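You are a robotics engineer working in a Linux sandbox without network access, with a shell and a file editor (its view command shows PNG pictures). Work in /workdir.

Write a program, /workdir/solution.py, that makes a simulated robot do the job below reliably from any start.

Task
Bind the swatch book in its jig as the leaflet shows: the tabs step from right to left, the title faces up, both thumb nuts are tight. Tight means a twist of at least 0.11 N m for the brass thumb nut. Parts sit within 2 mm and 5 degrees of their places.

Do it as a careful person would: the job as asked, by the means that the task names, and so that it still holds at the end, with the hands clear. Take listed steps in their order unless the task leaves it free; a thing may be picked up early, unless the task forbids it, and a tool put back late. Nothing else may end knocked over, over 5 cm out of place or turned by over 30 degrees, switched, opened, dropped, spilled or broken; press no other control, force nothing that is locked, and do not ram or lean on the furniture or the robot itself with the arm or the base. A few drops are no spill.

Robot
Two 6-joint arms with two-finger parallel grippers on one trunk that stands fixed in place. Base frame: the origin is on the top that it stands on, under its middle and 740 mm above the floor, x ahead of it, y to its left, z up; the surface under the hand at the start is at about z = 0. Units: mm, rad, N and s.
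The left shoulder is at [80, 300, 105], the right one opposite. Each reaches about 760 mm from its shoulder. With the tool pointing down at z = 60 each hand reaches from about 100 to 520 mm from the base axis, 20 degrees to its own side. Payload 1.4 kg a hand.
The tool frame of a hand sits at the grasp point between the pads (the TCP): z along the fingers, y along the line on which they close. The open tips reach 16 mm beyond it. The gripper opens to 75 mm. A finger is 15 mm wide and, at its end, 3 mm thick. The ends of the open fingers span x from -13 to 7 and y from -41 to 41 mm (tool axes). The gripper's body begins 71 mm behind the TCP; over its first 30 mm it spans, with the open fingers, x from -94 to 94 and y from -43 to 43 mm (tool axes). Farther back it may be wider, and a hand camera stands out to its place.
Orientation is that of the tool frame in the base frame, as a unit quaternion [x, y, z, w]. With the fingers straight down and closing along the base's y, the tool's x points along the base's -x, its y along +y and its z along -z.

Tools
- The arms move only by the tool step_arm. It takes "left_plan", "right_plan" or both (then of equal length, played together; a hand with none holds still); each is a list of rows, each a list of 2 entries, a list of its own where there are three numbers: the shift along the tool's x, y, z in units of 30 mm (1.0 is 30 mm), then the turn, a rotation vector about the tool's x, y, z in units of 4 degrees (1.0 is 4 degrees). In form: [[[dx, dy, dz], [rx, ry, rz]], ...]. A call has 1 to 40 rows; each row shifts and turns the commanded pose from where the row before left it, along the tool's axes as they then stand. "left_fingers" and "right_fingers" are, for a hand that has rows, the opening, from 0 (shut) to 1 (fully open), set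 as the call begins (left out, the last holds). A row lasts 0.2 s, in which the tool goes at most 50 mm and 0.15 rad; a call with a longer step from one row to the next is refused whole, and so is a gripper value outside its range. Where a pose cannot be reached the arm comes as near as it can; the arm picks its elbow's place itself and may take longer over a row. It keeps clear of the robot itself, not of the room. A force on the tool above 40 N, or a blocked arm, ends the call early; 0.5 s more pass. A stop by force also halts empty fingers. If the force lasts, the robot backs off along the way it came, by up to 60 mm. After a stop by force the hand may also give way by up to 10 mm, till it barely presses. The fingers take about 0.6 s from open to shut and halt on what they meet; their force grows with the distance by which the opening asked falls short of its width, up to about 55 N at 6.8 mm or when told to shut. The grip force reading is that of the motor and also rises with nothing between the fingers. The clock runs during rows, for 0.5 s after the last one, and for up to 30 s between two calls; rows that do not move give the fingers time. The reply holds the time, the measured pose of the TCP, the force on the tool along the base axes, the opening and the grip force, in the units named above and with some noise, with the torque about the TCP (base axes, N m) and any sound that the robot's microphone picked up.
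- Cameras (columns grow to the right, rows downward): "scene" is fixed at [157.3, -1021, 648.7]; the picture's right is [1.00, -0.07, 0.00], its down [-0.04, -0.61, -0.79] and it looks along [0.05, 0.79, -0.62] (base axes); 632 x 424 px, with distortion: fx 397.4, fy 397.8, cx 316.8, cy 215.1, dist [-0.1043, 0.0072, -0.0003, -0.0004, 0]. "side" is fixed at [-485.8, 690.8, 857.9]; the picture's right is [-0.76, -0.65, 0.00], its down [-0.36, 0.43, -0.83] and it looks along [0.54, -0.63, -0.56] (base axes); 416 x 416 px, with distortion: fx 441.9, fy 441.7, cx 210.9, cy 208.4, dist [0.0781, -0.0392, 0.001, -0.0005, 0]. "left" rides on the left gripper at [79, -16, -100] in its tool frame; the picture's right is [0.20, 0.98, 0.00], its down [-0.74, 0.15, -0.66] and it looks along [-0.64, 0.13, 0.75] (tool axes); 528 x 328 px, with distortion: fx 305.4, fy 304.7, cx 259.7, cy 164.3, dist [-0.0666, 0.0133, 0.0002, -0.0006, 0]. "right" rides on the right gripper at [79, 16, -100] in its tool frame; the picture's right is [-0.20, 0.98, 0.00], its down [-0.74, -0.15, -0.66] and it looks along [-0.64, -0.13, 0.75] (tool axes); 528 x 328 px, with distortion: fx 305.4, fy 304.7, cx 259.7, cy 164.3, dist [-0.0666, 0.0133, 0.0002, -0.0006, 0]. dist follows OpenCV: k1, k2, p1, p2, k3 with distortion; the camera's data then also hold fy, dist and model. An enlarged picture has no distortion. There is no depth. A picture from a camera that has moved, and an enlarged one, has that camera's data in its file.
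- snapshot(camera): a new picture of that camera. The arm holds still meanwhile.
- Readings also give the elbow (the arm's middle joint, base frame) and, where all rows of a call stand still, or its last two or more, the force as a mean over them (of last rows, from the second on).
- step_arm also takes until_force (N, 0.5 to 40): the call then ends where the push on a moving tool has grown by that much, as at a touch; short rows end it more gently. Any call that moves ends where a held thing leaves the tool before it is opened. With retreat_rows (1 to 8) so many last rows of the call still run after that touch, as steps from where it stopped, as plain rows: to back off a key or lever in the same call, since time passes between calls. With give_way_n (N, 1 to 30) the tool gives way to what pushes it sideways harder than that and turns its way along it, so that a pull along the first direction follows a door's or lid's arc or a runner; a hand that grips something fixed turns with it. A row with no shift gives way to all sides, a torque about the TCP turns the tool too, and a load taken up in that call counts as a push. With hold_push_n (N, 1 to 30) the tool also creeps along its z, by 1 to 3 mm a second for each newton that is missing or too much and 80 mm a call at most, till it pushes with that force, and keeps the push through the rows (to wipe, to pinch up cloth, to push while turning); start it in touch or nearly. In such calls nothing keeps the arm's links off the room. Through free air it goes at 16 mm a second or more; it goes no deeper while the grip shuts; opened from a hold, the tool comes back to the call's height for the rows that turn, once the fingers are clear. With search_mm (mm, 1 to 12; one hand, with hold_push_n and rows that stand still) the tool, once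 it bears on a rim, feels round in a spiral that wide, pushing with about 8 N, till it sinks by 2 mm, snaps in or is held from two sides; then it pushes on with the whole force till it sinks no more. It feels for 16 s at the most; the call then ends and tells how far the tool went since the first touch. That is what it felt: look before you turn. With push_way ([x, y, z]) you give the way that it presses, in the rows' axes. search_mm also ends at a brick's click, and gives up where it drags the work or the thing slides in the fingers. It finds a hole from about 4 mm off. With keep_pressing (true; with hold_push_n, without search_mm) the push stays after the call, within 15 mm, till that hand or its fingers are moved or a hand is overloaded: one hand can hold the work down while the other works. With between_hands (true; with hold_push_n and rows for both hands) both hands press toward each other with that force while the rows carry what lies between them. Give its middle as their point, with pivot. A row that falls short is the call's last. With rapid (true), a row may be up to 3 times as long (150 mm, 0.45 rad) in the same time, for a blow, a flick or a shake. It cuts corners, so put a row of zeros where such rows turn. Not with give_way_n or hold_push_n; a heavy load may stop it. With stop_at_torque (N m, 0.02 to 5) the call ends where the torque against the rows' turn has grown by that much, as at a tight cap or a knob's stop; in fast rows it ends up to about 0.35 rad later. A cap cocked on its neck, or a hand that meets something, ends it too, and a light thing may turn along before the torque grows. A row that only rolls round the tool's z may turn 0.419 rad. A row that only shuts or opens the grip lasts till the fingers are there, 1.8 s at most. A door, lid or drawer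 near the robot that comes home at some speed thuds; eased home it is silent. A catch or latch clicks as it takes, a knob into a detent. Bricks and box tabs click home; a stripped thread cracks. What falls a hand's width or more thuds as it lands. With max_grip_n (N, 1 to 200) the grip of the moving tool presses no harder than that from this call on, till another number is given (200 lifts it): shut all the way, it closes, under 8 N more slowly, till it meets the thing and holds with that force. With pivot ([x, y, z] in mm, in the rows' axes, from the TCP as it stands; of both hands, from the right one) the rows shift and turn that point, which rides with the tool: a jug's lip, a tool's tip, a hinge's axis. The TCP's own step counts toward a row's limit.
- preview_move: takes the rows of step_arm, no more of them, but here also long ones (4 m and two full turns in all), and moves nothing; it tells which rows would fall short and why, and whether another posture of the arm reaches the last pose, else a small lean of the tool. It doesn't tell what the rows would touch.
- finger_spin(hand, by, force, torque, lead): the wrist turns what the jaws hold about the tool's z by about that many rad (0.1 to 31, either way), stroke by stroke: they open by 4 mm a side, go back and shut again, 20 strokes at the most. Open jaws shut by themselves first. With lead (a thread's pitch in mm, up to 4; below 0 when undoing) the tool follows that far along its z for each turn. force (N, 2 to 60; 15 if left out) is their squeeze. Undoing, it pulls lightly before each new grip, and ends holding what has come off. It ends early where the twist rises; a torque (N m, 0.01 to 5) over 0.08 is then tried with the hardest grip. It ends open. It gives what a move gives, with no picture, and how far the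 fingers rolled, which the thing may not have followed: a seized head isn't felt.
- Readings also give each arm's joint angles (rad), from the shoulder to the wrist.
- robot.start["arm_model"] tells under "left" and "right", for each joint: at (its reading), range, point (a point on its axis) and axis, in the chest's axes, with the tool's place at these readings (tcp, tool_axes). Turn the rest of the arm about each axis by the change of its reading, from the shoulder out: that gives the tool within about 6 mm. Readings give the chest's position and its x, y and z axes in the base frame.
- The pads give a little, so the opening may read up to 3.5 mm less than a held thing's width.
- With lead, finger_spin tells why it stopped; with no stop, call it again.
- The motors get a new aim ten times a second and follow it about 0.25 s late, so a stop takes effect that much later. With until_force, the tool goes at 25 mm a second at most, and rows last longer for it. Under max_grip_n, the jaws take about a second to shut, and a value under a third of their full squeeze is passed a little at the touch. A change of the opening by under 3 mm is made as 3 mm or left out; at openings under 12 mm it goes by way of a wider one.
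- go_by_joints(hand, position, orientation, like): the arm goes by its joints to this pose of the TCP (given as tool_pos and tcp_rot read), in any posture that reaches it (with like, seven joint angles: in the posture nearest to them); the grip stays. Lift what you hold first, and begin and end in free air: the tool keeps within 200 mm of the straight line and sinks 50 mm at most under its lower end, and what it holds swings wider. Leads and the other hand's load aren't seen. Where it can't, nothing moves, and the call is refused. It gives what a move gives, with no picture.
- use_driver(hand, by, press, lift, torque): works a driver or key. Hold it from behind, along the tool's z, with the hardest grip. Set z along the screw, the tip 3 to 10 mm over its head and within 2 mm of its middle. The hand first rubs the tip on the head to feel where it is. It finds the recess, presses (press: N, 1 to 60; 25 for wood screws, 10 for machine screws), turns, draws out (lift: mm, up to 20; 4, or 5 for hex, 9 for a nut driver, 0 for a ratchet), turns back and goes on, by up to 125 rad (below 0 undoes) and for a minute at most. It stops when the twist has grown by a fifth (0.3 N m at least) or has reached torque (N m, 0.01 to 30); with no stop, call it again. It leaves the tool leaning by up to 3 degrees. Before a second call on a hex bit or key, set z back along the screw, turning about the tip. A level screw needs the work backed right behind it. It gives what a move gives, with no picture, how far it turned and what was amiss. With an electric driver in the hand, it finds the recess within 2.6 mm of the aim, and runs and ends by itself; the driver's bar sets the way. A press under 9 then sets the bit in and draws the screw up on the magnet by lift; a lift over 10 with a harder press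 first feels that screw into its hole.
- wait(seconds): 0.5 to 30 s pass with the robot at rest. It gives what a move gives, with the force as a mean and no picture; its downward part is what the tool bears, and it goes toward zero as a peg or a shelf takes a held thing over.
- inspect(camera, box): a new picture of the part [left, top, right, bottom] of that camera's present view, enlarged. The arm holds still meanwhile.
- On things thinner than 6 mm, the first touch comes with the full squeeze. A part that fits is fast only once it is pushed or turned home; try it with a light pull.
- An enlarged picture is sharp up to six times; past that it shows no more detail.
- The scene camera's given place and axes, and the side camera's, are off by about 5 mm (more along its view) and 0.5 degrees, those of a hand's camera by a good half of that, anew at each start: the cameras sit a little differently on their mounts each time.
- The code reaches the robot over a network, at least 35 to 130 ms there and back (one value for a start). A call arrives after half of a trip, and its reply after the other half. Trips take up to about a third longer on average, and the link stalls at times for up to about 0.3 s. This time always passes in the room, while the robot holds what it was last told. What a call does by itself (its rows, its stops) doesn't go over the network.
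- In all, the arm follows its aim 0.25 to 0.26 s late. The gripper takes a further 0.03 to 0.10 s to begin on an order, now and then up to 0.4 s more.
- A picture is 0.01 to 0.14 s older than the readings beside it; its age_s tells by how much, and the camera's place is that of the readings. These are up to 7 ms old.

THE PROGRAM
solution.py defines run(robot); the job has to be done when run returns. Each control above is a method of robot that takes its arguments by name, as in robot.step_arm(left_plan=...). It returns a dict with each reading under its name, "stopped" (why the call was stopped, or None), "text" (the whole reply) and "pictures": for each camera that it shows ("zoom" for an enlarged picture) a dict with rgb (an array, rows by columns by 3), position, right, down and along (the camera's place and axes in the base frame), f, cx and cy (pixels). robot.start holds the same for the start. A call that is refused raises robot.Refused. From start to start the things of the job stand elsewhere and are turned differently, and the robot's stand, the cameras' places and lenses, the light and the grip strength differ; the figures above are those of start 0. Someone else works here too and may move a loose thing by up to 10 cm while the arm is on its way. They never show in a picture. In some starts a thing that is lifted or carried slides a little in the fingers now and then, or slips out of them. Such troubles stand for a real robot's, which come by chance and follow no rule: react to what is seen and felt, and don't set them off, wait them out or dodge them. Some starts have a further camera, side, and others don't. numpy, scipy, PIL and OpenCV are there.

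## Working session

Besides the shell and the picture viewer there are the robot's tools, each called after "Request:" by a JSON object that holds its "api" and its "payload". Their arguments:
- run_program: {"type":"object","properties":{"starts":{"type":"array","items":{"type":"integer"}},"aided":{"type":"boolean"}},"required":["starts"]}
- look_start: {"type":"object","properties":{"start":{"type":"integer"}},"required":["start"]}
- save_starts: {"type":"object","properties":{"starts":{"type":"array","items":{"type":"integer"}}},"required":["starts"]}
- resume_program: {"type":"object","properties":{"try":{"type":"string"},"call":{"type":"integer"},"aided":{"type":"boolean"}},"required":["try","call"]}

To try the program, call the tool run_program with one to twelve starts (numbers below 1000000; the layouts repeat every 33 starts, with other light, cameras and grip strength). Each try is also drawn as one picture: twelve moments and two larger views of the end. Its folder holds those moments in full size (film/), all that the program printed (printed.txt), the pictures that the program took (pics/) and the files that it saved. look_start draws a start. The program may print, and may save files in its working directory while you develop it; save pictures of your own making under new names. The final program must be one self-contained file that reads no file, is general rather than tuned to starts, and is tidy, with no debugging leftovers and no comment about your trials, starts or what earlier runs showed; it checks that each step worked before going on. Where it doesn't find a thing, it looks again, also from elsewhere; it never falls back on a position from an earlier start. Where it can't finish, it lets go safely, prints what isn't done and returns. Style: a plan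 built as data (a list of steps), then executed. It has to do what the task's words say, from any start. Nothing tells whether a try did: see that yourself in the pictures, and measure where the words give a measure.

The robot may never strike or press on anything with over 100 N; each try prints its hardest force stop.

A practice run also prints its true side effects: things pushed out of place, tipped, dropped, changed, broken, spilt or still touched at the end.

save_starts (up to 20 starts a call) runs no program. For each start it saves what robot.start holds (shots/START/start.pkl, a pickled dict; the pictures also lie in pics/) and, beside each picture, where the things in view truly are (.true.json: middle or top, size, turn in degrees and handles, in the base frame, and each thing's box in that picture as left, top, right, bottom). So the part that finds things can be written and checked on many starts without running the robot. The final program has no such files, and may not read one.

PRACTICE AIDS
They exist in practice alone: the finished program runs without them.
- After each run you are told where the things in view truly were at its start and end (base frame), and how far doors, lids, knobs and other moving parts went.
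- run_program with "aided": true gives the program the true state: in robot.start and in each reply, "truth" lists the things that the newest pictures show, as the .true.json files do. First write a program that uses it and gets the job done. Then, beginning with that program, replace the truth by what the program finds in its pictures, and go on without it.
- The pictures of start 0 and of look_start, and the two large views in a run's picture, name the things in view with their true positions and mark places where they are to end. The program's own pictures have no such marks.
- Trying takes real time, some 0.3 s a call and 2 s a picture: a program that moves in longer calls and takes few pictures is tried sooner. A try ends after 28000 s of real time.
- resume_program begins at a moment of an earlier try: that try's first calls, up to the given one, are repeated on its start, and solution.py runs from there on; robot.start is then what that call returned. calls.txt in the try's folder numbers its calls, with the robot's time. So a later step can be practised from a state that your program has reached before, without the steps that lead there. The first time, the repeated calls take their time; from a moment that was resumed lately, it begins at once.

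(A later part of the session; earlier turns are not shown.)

View /workdir/v/m.png

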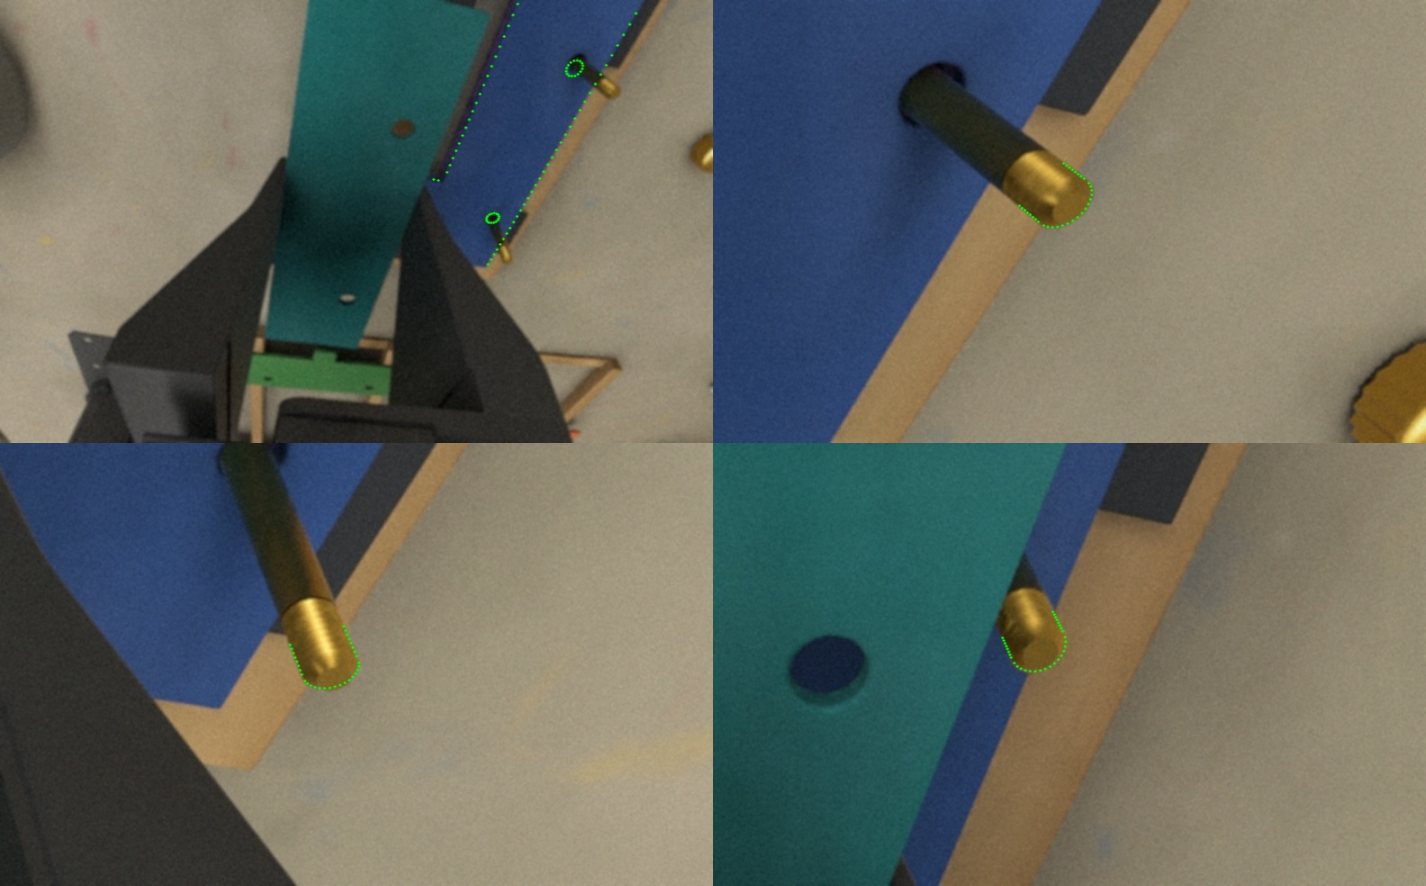

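```bash
cd /workdir; for s in 67 68 69 70 71 72 73 74 75 86 93 97; do echo "$s: $(awk '/CK first washer/{p=1} /CK first nut/{exit} p' runs/042_start$s/log.txt | awk '/ route /{printf "\n   %s", gensub(/.*\] (.)[a-z]+ x\S+ (\S+ \S+).*/,"\\1 \\2",1)} / down /{printf " down%s", gensub(/.*down (\[[^]]*\]) \[.*, ([^,]*)\] \[.*/,"\\1 F\\2",1); h=1} /   gap /{printf " gap %s",$3} /   hold /&&h{h=0; printf " %s", gensub(/.*hold (\[[^]]*\]).* (\S+)$/,"\\1 \\2",1)}' | tr -s ' ')"; done 2>&1 | head -50; awk '/CK second washer/{p=1} /CK first nut/{exit} p' runs/042_start73/log.txt | tail -12 | cut -c1-160
```

```text
67: 
 r yaw0 tilt-0 down[0.56 0.18 0.1 ] F1.2 gap 19.8 [ 3.53 -0.14 1.78 0.97 -0.89 -0.01] 19.8
 l yaw0 tilt8 down[ 0.36 0.09 -1.02] F3.1 gap 20.5 [ 0.13 -0.16 0.12 0.14 -0.41 0. ] 20.5
68: 
 r yaw0 tilt-0 down[ 0.73 0.13 -0.71] F2.2 gap 19.8 [ 0.28 -0.16 -0. -0. 0.34 0. ] 19.8
 l yaw0 tilt8 down[ 0.72 0.22 -0.65] F4.1 gap 20.4 [ 0.46 -0.19 0.12 0.03 -0.56 0. ] 20.4
69: 
 r yaw0 tilt-0 down[ 1.36 -0.03 -0.53] F4.6 gap 20.4 [ 0.38 -0.11 -0.21 0.13 0.03 -0. ] 20.4
 l yaw0 tilt8 down[ 0.34 0.58 -0.64] F2.4 gap 20.4 [ 0.28 -0.21 0.12 -0.3 -0.25 0. ] 20.4
70: 
 r yaw0 tilt8 down[ 0.79 0.44 -0.75] F2.6 gap 20.5 [ 0.69 -0.07 -0.06 0.19 -0.25 -0. ] 20.5
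 r yaw0 tilt-0 down[1.01 0.26 0.29] F2.1 gap 20.8 [ 0.47 -0.11 0.12 0.2 0.19 -0. ] 20.8
71: 
 r yaw0 tilt8 down[-1.14 0.99 -0.27] F2.2 gap 20.5 [ 0.11 -0.11 -0.26 0.49 -0.29 -0. ] 20.5
 r yaw0 tilt-0 down[-0.43 0.64 -1.17] F2.5 gap 20.2 [ 0.25 -0.17 0.06 -0.01 0.31 0. ] 20.2
72: 
 r yaw0 tilt-0 down[0.7 0.14 1.24] F1.7 gap 20.0 [ 0.97 -0.04 0.19 -0.14 0.33 0. ] 20.0
 r yaw0 tilt-0 down[ 0.33 0.81 -0.8 ] F3.4 gap 20.5 [ 0.17 -0.11 0.01 -0.08 -0.04 0. ] 20.5
73: 
 r yaw0 tilt-0 down[ 1.18 0.52 -0.68] F1.5 gap 19.8 [ 0.48 -0.07 0. 0.26 -0.41 -0. ] 19.8
 r yaw0 tilt-0 down[1.25 0.86 2.48] F1.8 gap 20.2 [ 0.65 -0.07 0.02 -0.08 0.34 -0. ] 20.2
74: 
 r yaw0 tilt-0 down[1.17 0.75 0.77] F2.4 gap 20.6 [-0.7 -0.07 0.79 -0.24 0.45 -0. ] 20.6
 r yaw0 tilt-0 down[0.42 0.69 0.02] F2.8 gap 20.2 [-0.6 -0.06 1.01 -0.14 0.63 0. ] 20.2
75: 
 r yaw0 tilt-0 down[ 0.96 0.52 -0.85] F1.9 gap 20.5 [ 0.25 -0.15 -0.1 0.05 -0.66 -0. ] 20.5
 l yaw0 tilt24 down[ 1.19 -0.06 1.53] F1.9 gap 20.5 [ 0.97 -0.18 -0.32 -0.54 0.19 -0. ] 20.5
86: 
 r yaw0 tilt8 down[-0.15 0.81 -0.66] F2.6 gap 20.4 [ 0.21 -0.1 -0.04 -0.68 0.12 0. ] 20.4
 r yaw0 tilt43 down[2.66 0.4 1.88] F1.5 gap 19.7 [-0.46 -0.32 -1.38 -0.37 0.43 0. ] 19.7
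 r yaw0 tilt-0 down[ 0.07 -0.42 -0.7 ] F6.2 gap 19.9 [ 0.23 -0.05 -0.16 -0.03 -0.33 -0. ] 19.9
93: 
 r yaw0 tilt8 down[-0. 0.28 -1.07] F3.0 gap 20.0 [ 0.8 -0.07 -0.1 0.23 -0.45 0. ] 20.0
 l yaw0 tilt8 down[ 0.5 -0.75 -0.81] F3.3 gap 20.8 [-0.32 -0.27 0.07 -0.36 -0.24 -0. ] 20.8
97: 
 r yaw0 tilt-0 down[ 0.64 1.15 -0.9 ] F3.0 gap 20.5 [ 0.27 -0.07 0.04 0.35 -0.52 -0. ] 20.5
 r yaw-43 tilt-0 down[ 0.97 0.25 -1.17] F7.6 gap 20.1 [ 0.08 -0.15 -0.45 -0.07 -0.08 -0. ] 20.1
136   track top of the stack [ 0.18  0.17 -0.11 -0.03 -0.14  0.04] 0.96 135 s3 sd [0.38 0.55 0.35] [0.08 0.14 0.13] 1 True
137   seen [0.45 0.33] 54.68
137      sink 4.18 [-1.17  0.19  5.93] 1.74 [3.5, -1.0, 2.7]
137      sink 2.37 [-0.91 -0.01  2.87] 2.24 [1.0, -1.3, 3.5]
137      sink 0.37 [-0.78 -0.07  2.05] 3.92 [-0.2, -0.9, 3.0]
137      sink 0.0 [-0.41 -0.16  0.45] 4.37 [-0.1, -0.5, 1.8]
137   hold [ 0.03 -0.    0.01  0.06 -0.09 -0.  ] 1.00 40 20.2
137   track top of the stack [ 0.06  0.54 -0.29  0.02 -0.09  0.07] 0.99 132 s4 sd [0.43 0.62 0.4 ] [0.07 0.13 0.12] 1 True
138   on posts [-0.02  0.21] 45.19 0.19 [-0.1, -0.5, 1.8]
138   rel [-0.02  0.21] -0.01 [-0.1, -0.5, 1.8]
138   track second washer [ 0.37  0.23  1.66  0.22 -0.06 -0.01] 0.93 56 s2 sd [1.9  2.   1.16] [0.06 0.3  0.51] 1 True
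139   seated [ 0.28 -0.    1.24  0.14 -0.04 -0.  ]
```

```bash
cd /workdir && ls && wc -l src/*.py && cat mk.sh && cat src/p1*.py src/p2*.py
```

```text
__pycache__
a4.py
a5.py
b1.py
base.py
ckv.py
e1.py
e2.py
e3.py
e4.py
e5.py
e_.py
ed.py
exp.txt
f1.py
f2.py
fs.py
g1.py
g2.py
g3.py
g4.py
g5.py
h1.py
h2.py
h3.py
h4.py
h5.py
h6.py
h7.py
h8.py
h9.py
jigposes0.pkl
jigposes5.pkl
jigposes8.pkl
lay.py
lays.py
m.png
mk.sh
mont.py
nc.py
nc2.py
nc3.py
obs_b.pkl
pics
plantest.py
resume.txt
runs
s1.py
shots
solution.py
src
src_bak1
src_bak2
src_bak3
src_bak4
st.py
start0
svre.py
t1.py
t2.py
t3.py
thr.py
v
vis.py
    43 src/dbg.py
     1 src/e0.py
    29 src/e10.py
    30 src/e11.py
    29 src/e12.py
    27 src/e13.py
    15 src/e14.py
    19 src/e15.py
    14 src/e16.py
    30 src/e17.py
    26 src/e18.py
    20 src/e19.py
     4 src/e20.py
    25 src/e21.py
     6 src/e22.py
     6 src/e23.py
    12 src/e24.py
    24 src/e25.py
    18 src/e26.py
    13 src/e27.py
    52 src/e6.py
    68 src/e7.py
     9 src/e8.py
    14 src/e9.py
   137 src/p1.py
   256 src/p2.py
   219 src/p3.py
   184 src/p4.py
   211 src/p5.py
   131 src/p6.py
   418 src/p7.py
    63 src/p8.py
  2153 total
cd /workdir/src; cat p1.py p2.py p3.py p4.py p5.py p6.py p7.py p8.py dbg.py $1 > ../solution.py; python3 -m py_compile ../solution.py
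"""Bind the swatch book: nine boards, the front cover, two washers and two thumb nuts go on the jig's posts.

Lengths are in mm and angles in rad. A pose is a 4 x 4 matrix. The frame of a part lies in the middle of its
underside; a board's x runs along it and its y points to the edge with the holes, as do the jig's.
"""
from collections import namedtuple

import cv2
import numpy as np
from scipy.optimize import nnls
from scipy.spatial.transform import Rotation

# ---------------------------------------------------------------- geometry

DEG = np.pi / 180


def turn(vector):
    return cv2.Rodrigues(np.array(vector, float))[0]


def turn_vector(matrix):
    return Rotation.from_matrix(matrix).as_rotvec()


def pose(axes, position):
    result = np.eye(4)
    result[:3, :3], result[:3, 3] = axes, position
    return result


def shift(x=0.0, y=0.0, z=0.0, yaw=0.0):
    return pose(turn([0, 0, yaw]), (x, y, z))


def nudge(six):
    """The pose of a small shift and turn, given as six numbers."""
    return pose(turn(six[3:]), six[:3])


def offset(place):
    return np.r_[place[:3, 3], turn_vector(place[:3, :3])]


def inv(place):
    return pose(place[:3, :3].T, -place[:3, :3].T @ place[:3, 3])


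def carry(place, points):
    return np.asarray(points, float) @ place[:3, :3].T + place[:3, 3]


def yaw_of(place):
    return np.arctan2(place[1, 0], place[0, 0])


def levelled(place, z=None):
    return shift(place[0, 3], place[1, 3], place[2, 3] if z is None else z, yaw_of(place))


def lean_of(place):
    return np.arccos(np.clip(place[2, 2], -1, 1))


def apart(one, other):
    return np.linalg.norm(one[:2, 3] - other[:2, 3])


def unit(vectors):
    return vectors / (np.linalg.norm(vectors, axis=-1, keepdims=True) + 1e-12)


def box_corners(low, high):
    return np.array([(x, y, z) for x in (low[0], high[0]) for y in (low[1], high[1]) for z in (low[2], high[2])], float)


class Chain:
    """The kinematics of one arm, in the joint angles that it reads."""

    JOINTS = [0, 1, 3, 4, 5, 6]

    def __init__(self, start, side):
        model = start['arm_model'][side]
        chest = pose(np.array(start['chest axes']).T, start['chest position'])
        self.zero = np.array(model['at'])[self.JOINTS]
        self.limits = np.array(model['range'])[self.JOINTS].T
        self.points = carry(chest, np.array(model['point'])[self.JOINTS])
        self.axes = unit(np.array(model['axis'])[self.JOINTS] @ chest[:3, :3].T)
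        self.tool = chest @ pose(Rotation.from_matrix(np.array(model['tool_axes']).T).as_matrix(), model['tcp'])
        self.foot = self.points[0, :2]

    def motion(self, q):
        """The tool's pose, and how it shifts and turns with each joint."""
        axes, points, place = np.empty((6, 3)), np.empty((6, 3)), np.eye(4)
        for i in range(6):
            axes[i], points[i] = place[:3, :3] @ self.axes[i], carry(place, self.points[i])
            bend = turn(self.axes[i] * (q[i] - self.zero[i]))
            place = place @ pose(bend, self.points[i] - bend @ self.points[i])
        place = place @ self.tool
        return place, np.vstack([np.cross(axes, place[:3, 3] - points).T, axes.T])

    def forward(self, q):
        return self.motion(q)[0]

    def inverse(self, targets):
        """The joint angles, elbow up, for one pose of the tool or for many; NaN where the arm is too short."""
        def flat(vectors, outward):
            return (vectors[..., :2] * outward).sum(-1) + 1j * vectors[..., 2]

        def angles(tool):
            centre = (tool @ np.r_[wrist, 1])[..., :3] - (*self.foot, 0)
            outward = unit(centre[..., :2])
            across = np.stack([-outward[..., 1], outward[..., 0], 0 * outward[..., 0]], -1)
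            x, z = tool[..., :3, 0], tool[..., :3, 2]
            swing = unit(np.cross(across, z))
            return (flat(centre, outward), np.arctan2(outward[..., 1], outward[..., 0]), np.angle(-flat(swing, outward)),
                    np.arcsin((z * across).sum(-1)), np.arctan2((x * np.cross(z, swing)).sum(-1), (x * swing).sum(-1)))

        wrist = carry(inv(self.tool), self.points[5] + self.axes[5] * ((self.points[4] - self.points[5]) @ self.axes[5]))
        centre0, *home = angles(self.tool)
        centre, *wanted = angles(targets)
        bearing, pitch, sway, roll = (new - old for new, old in zip(wanted, home))
        shoulder, elbow, hand = flat(self.points[1:4] - (*self.foot, 0), np.array([np.cos(home[0]), np.sin(home[0])]))
        span = centre + (hand - centre0) * np.exp(1j * pitch) - shoulder
        upper, fore = abs(elbow - shoulder), abs(hand - elbow)
        with np.errstate(invalid='ignore'):
            arm = upper * np.exp(1j * (np.angle(span) + np.arccos((upper ** 2 + abs(span) ** 2 - fore ** 2) / (2 * upper * abs(span)))))
            first, second = np.angle(arm / (elbow - shoulder)), np.angle((span - arm) / (hand - elbow))
        signs = np.sign([self.axes[0, 2], 1, 1, 1, self.axes[4] @ np.cross(self.axes[1], self.tool[:3, 2]), self.axes[5] @ self.tool[:3, 2]])
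        q = self.zero + signs * np.stack([bearing, -first, first - second, second - pitch, -sway, roll], -1)
        return (q + np.pi) % (2 * np.pi) - np.pi

    def slack(self, q):
        """How far the joints are from their nearest limit."""
        return np.nan_to_num(np.minimum(q - self.limits[0], self.limits[1] - q).min(-1), nan=-1.0)


# ---------------------------------------------------------------- shapes

BOARD = np.array([150.0, 44.0, 3.0])
HOLES = np.array([[-40.0, 10.0, 0.0], [40.0, 10.0, 0.0]])
HOLE_RADIUS = 3.25
TAB_WIDTH, TAB_DEPTH, TAB_PITCH = 16.0, 12.0, 16.75
WASHER = np.array([22.0, 22.0, 4.0])
NUT = np.array([20.0, 20.0, 12.0])
KNURL = (2.4, 10.8)
POSTS = np.array([[-40.0, 16.0, 51.5], [40.0, 16.0, 51.5]])
POST_TOP = POSTS[0, 2]
BACK_COVER_TOP = 10.5
SLAT_TOP = 12.0
FINGER_END = 16.0


def layer(count):
    """The seat, in the jig's frame, of a board that has so many others between it and the back cover."""
    return shift(0, POSTS[0, 1] - HOLES[0, 1], BACK_COVER_TOP + count * BOARD[2])


def line(start, end, count, trim=0.06):
    """Points on an edge, each with the edge's direction there."""
    start, end = np.array(start, float), np.array(end, float)
    along = np.linspace(trim, 1 - trim, count)[:, None]
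    return np.c_[start + along * (end - start), np.tile(unit(end - start), (count, 1))]


def arc(centre, radius, count, middle=0.0, span=2 * np.pi):
    angle = middle + span * ((np.arange(count) + 0.5) / count - 0.5)
    cos, sin, zero = np.cos(angle), np.sin(angle), np.zeros(count)
    return np.c_[np.array(centre, float) + radius * np.c_[cos, sin, zero], -sin, cos, zero]


def rim(low, high, eye, step):
    """The outline of a flat box: the top edge of each side, or its bottom edge where the eye sees that side."""
    corners = np.array([(low[0], low[1]), (high[0], low[1]), (high[0], high[1]), (low[0], high[1])], float)
    edges = []
    for start, end in zip(corners, np.roll(corners, -1, 0)):
        way = end - start
        z = low[2] if (eye[:2] - start) @ (way[1], -way[0]) > 0 else high[2]
        length = np.linalg.norm(way)
        edges.append(line((*start, z), (*end, z), max(2, int(length / step)), 2.5 / length))
    return np.vstack(edges)


def tab_box(tab):
    return (tab - TAB_WIDTH / 2, -BOARD[1] / 2 - TAB_DEPTH, 0), (tab + TAB_WIDTH / 2, -BOARD[1] / 2, BOARD[2])


def plain_outline(eye):
    """What all boards have in common."""
    return np.vstack([rim(BOARD * (-0.5, -0.5, 0), BOARD * (0.5, 0.5, 1), eye, 4)]
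                     + [arc(hole + (0, 0, BOARD[2]), HOLE_RADIUS, 16) for hole in HOLES])


def board_outline(tab):
    """A board with its tab at that x, or with None the front cover and its title."""
    def outline(eye):
        if tab is None:
            body = rim(BOARD * (-0.5, -0.5, 0), BOARD * (0.5, 0.5, 1), eye, 4)
            body = body[(body[:, 1] > -21.9) | (np.abs(body[:, 0]) > 58)]
            mark = rim((-55.4, -20.85, BOARD[2]), (55.4, -2.6, BOARD[2]), eye, 3)
        else:
            body = plain_outline(eye)
            body = body[(body[:, 1] > -21.9) | (np.abs(body[:, 0] - tab) > TAB_WIDTH / 2 + 1.5)]
            mark = rim(*tab_box(tab), eye, 3)
            mark = mark[mark[:, 1] < -22.1]
        return np.vstack([body, mark])
    return outline


def washer_outline(eye):
    return np.vstack([arc((0, 0, WASHER[2]), WASHER[0] / 2, 40), arc((0, 0, WASHER[2]), 2.9, 20)])


def nut_outline(eye):
    """The nut's silhouette, through the middle of its knurl."""
    facing = np.arctan2(eye[1], eye[0])
    flank = 9.95 * unit(np.cross((0, 0, 1), eye))
    low, high = np.outer(KNURL, (0, 0, 1))
    return np.vstack([arc(low, 9.75, 36, facing, 2.8), arc(high, 9.75, 36, facing + np.pi, 2.8)]
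                     + [line(side + low, side + high, 6, 0.15) for side in (flank, -flank)])


def posts_outline(eye, low=45.0):
    """The silhouettes of the posts from that height up."""
    edges = []
    for foot in POSTS * (1, 1, 0):
        away = foot - eye
        flank = 2.5 * unit(np.cross((0, 0, 1), away))
        edges += [arc(foot + (0, 0, 49.6), 2.5, 16, np.arctan2(away[1], away[0]), 3)]
        edges += [line(foot + side + (0, 0, low), foot + side + (0, 0, 49.4), int(19.5 - low / 4)) for side in (flank, -flank)]
    return np.vstack(edges)


def back_cover_outline(eye):
    return np.vstack([rim((-75, -28, 8), (75, 28, BACK_COVER_TOP), eye, 4), posts_outline(eye, 12)])


def jig_outline(eye):
    """The jig's base and corner blocks, and the posts."""
    edges = [rim((-95, -45, 8), (95, 45, 8), eye, 5), posts_outline(eye, 12)]
    for end in (-1, 1):
        block = rim((75.5, -24, 10.6), (87.6, 24, 10.6), eye, 3)
        edges.append(block[block[:, 0] > 75.6] * (end, 1, 1, end, 1, 1))
        block = rim((40, 28.5, 10.6), (70, 40.5, 10.6), eye, 3)
        edges += [block[block[:, 1] > 28.6] * (end, side, 1, end, side, 1) for side in (-1, 1)]
    edges = np.vstack(edges)
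    return edges[edges[:, 2] < 49]


def raised(outline, seat):
    """A board's outline in the jig's frame."""
    return lambda eye: outline(eye - seat[:3, 3]) + np.r_[seat[:3, 3], 0, 0, 0]


def finger_outline(gap):
    """The ends of both fingers in the tool's frame."""
    one = np.vstack([line((5.83, 2.97, 14), (5.97, 5.69, -2), 12, 0), line((2, 0, 16.26), (-5, 0, 16.26), 6, 0),
                     line((-8.02, 0, 14), (-26.69, 0, -10), 12, 0), line((5.78, 1.4, 16), (5.78, 2.2, 16), 4, 0)])
    one[:, 1] += gap / 2
    return lambda eye: np.vstack([one, one * (1, -1, 1, 1, -1, 1)])


def finger_solids(gap):
    """Convex pieces, in the tool's frame, that cover the fingers and the gripper's body."""
    end = np.array([(6, 0, 16.3), (6, 3, 16), (-7, 0, 16.3), (-7, 3, 16), (6, 0, -3), (6, 6, -3), (-21, 0, -3)], float)
    root = np.array([(6, 0, -3), (6, 6, -3), (-21, 0, -3), (-62, 0, -55), (6, 0, -62), (6, 24, -60), (6, 21, -49),
                     (-62, 14, -62)], float)
    pieces = [(piece + (0, gap / 2, 0)) * (1, side, 1) for piece in (end, root) for side in (-1, 1)]
    return pieces + [box_corners((-90, -45, -75), (8, 45, -68))]


# ---------------------------------------------------------------- pictures and edge fitting

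Fit = namedtuple('Fit', 'place change prior spread share count')


def variances(*sigmas):
    return np.diag(np.square(sigmas))


def camera_of(picture):
    return pose(Rotation.from_matrix(np.c_[picture['right'], picture['down'], picture['along']]).as_matrix(), picture['position'])


class View:
    """One picture with its lens, and a mask of what the hand hides in it."""

    def __init__(self, picture, arm):
        self.arm, self.q = arm, arm.q
        self.image = np.asarray(picture['rgb'], np.float32)
        self.size = np.array(self.image.shape[1::-1])
        self.focal = np.array([picture['f'], picture.get('fy', picture['f'])], float)
        self.centre = np.array([picture['cx'], picture['cy']], float)
        self.lens = np.array(picture.get('dist', np.zeros(5)), float)
        self.hidden = np.zeros(self.image.shape[:2], np.uint8)
        self.hues = 40 * np.log((self.image + 25) / (np.roll(self.image, 1, 2) + 25))

    @property
    def camera(self):
        return self.arm.tool_at(self.q) @ self.arm.mount

    def project(self, points):
        depth = np.maximum(points[..., 2], 1.0)
        x, y = points[..., 0] / depth, points[..., 1] / depth
        square = x * x + y * y
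        k1, k2, p1, p2, k3 = self.lens
        bounded = np.minimum(square, 1.5)
        gain = 1 + bounded * (k1 + bounded * (k2 + bounded * k3))
        return self.centre + self.focal * np.stack([x * gain + 2 * p1 * x * y + p2 * (bounded + 2 * np.minimum(x * x, 1.5)),
                                                    y * gain + 2 * p2 * x * y + p1 * (bounded + 2 * np.minimum(y * y, 1.5))], -1)

    def ground(self, pixels, z):
        """The points at that height of the room that the pixels show."""
        lens = np.array([[self.focal[0], 0, self.centre[0]], [0, self.focal[1], self.centre[1]], [0, 0, 1]])
        flat = cv2.undistortPoints(np.reshape(pixels, (-1, 1, 2)).astype(float), lens, self.lens)[:, 0]
        camera = self.camera
        rays = np.c_[flat, np.ones(len(flat))] @ camera[:3, :3].T
        return camera[:3, 3] + rays * (z - camera[2, 3]) / np.minimum(rays[:, 2:], -0.05)

    def pixels(self, points):
        """Where points of the room show."""
        return self.project(carry(inv(self.camera), points))

    def sample(self, pixels, image=None):
        pixels = np.atleast_3d(pixels.T).T.astype(np.float32)
        return cv2.remap(self.image if image is None else image, pixels[..., 0], pixels[..., 1], cv2.INTER_LINEAR,
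                         borderMode=cv2.BORDER_REPLICATE)

    def shows(self, pixels):
        inside = ((pixels > 2) & (pixels < self.size - 3)).all(-1)
        return inside & (self.sample(pixels, self.hidden).reshape(inside.shape) == 0)

    def hide(self, solids, margin=1.2):
        """Mask convex solids, given by their corners in the camera's frame, with a margin in mm."""
        for corners in solids:
            hull = cv2.convexHull(np.round(np.clip(self.project(corners), -8000, 8000)).astype(np.int32))
            width = 2 + margin * self.focal[0] / max(corners[:, 2].mean(), 100)
            cv2.fillConvexPoly(self.hidden, hull, 255)
            cv2.polylines(self.hidden, [hull], True, 255, int(2 * width))

    def edges_across(self, image, pixels, normals, reach):
        """Along each normal, where the colour steps and how strongly."""
        steps = np.arange(-np.ceil(reach) - 3, np.ceil(reach) + 3.01, 0.5)
        track = pixels[:, None] + steps[None, :, None] * normals[:, None]
        aside = np.c_[-normals[:, 1], normals[:, 0]][:, None]
        profile = sum(self.sample(track + k * aside, image) for k in (-1, 0, 1)) / 3
        taps = np.arange(-4, 5)
        kernel = taps * np.exp(-taps ** 2 / 4.0)
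        slope = np.linalg.norm(cv2.filter2D(profile, -1, (2 * kernel / (kernel @ taps)).astype(np.float32)[None]), axis=2)
        before, here, after = slope[:, 5:-7], slope[:, 6:-6], slope[:, 7:-5]
        peak = (here > before) & (here >= after) & (here > 2.5)
        where = steps[6:-6] + 0.25 * (before - after) / np.minimum(before - 2 * here + after, -1e-6)
        return np.where(peak, where, 1e3), np.where(peak, here, 0)


def fit_outline(view, expected, outline, reaches, doubt, start=None):
    """Move a thing's pose in the camera's frame till its outline lies on the edges that a view shows.

    reaches: how far, in mm, the edges are sought in each round. doubt: the covariance of the expected pose, along
    and about the thing's axes. The result has the new pose, its covariance, and the share and count of the
    outline's visible points that found their edge.
    """
    place, prior = expected if start is None else start, np.linalg.inv(doubt)
    image = view.hues if outline in (nut_outline, posts_outline) else view.image
    for reach in reaches:
        edges = outline(inv(place)[:3, 3])
        edges = edges[view.shows(view.project(carry(place, edges[:, :3])))]
        if len(edges) < 6:
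            return Fit(expected, np.zeros(6), doubt, doubt, 0.0, 0)
        model = edges[:, :3]
        points = carry(place, model)
        pixels = view.project(points)
        way = unit(view.project(points + 0.1 * edges[:, 3:] @ place[:3, :3].T) - pixels)
        normals = np.c_[-way[:, 1], way[:, 0]]
        scale = view.focal[0] / max(np.median(points[:, 2]), 50)
        wide = max(1.5, reach * scale)
        where, strengths = view.edges_across(image, pixels, normals, wide)
        for _ in range(3):
            points = carry(place, model)
            miss = where - ((view.project(points) - pixels) * normals).sum(1)[:, None]
            best = np.arange(len(miss)), np.argmax(np.minimum(strengths, 15) * np.exp(-2 * (miss / wide) ** 2), 1)
            miss = miss[best]
            weight = np.maximum(0, 1 - (miss / wide) ** 2) ** 2 * np.minimum(strengths[best] / 8, 1)
            weight /= 0.6 ** 2 + (0.2 * scale) ** 2 + (0.1 * wide) ** 2
            slope = normals * view.focal / points[:, 2:]
            slope = np.c_[slope, -(slope * points[:, :2]).sum(1) / points[:, 2]] @ place[:3, :3]
            jacobian = np.c_[slope, np.cross(model, slope)]
            weight_sum = prior + jacobian.T @ (jacobian * weight[:, None])
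            pull = jacobian.T @ (weight * np.clip(miss, -wide, wide)) - prior @ offset(inv(expected) @ place)
            place = place @ nudge(np.linalg.solve(weight_sum, pull))
    found = int((np.abs(miss) < max(0.7, 0.3 * scale)).sum())
    return Fit(place, offset(inv(expected) @ place), doubt, np.linalg.inv(weight_sum), found / len(miss), found)
```

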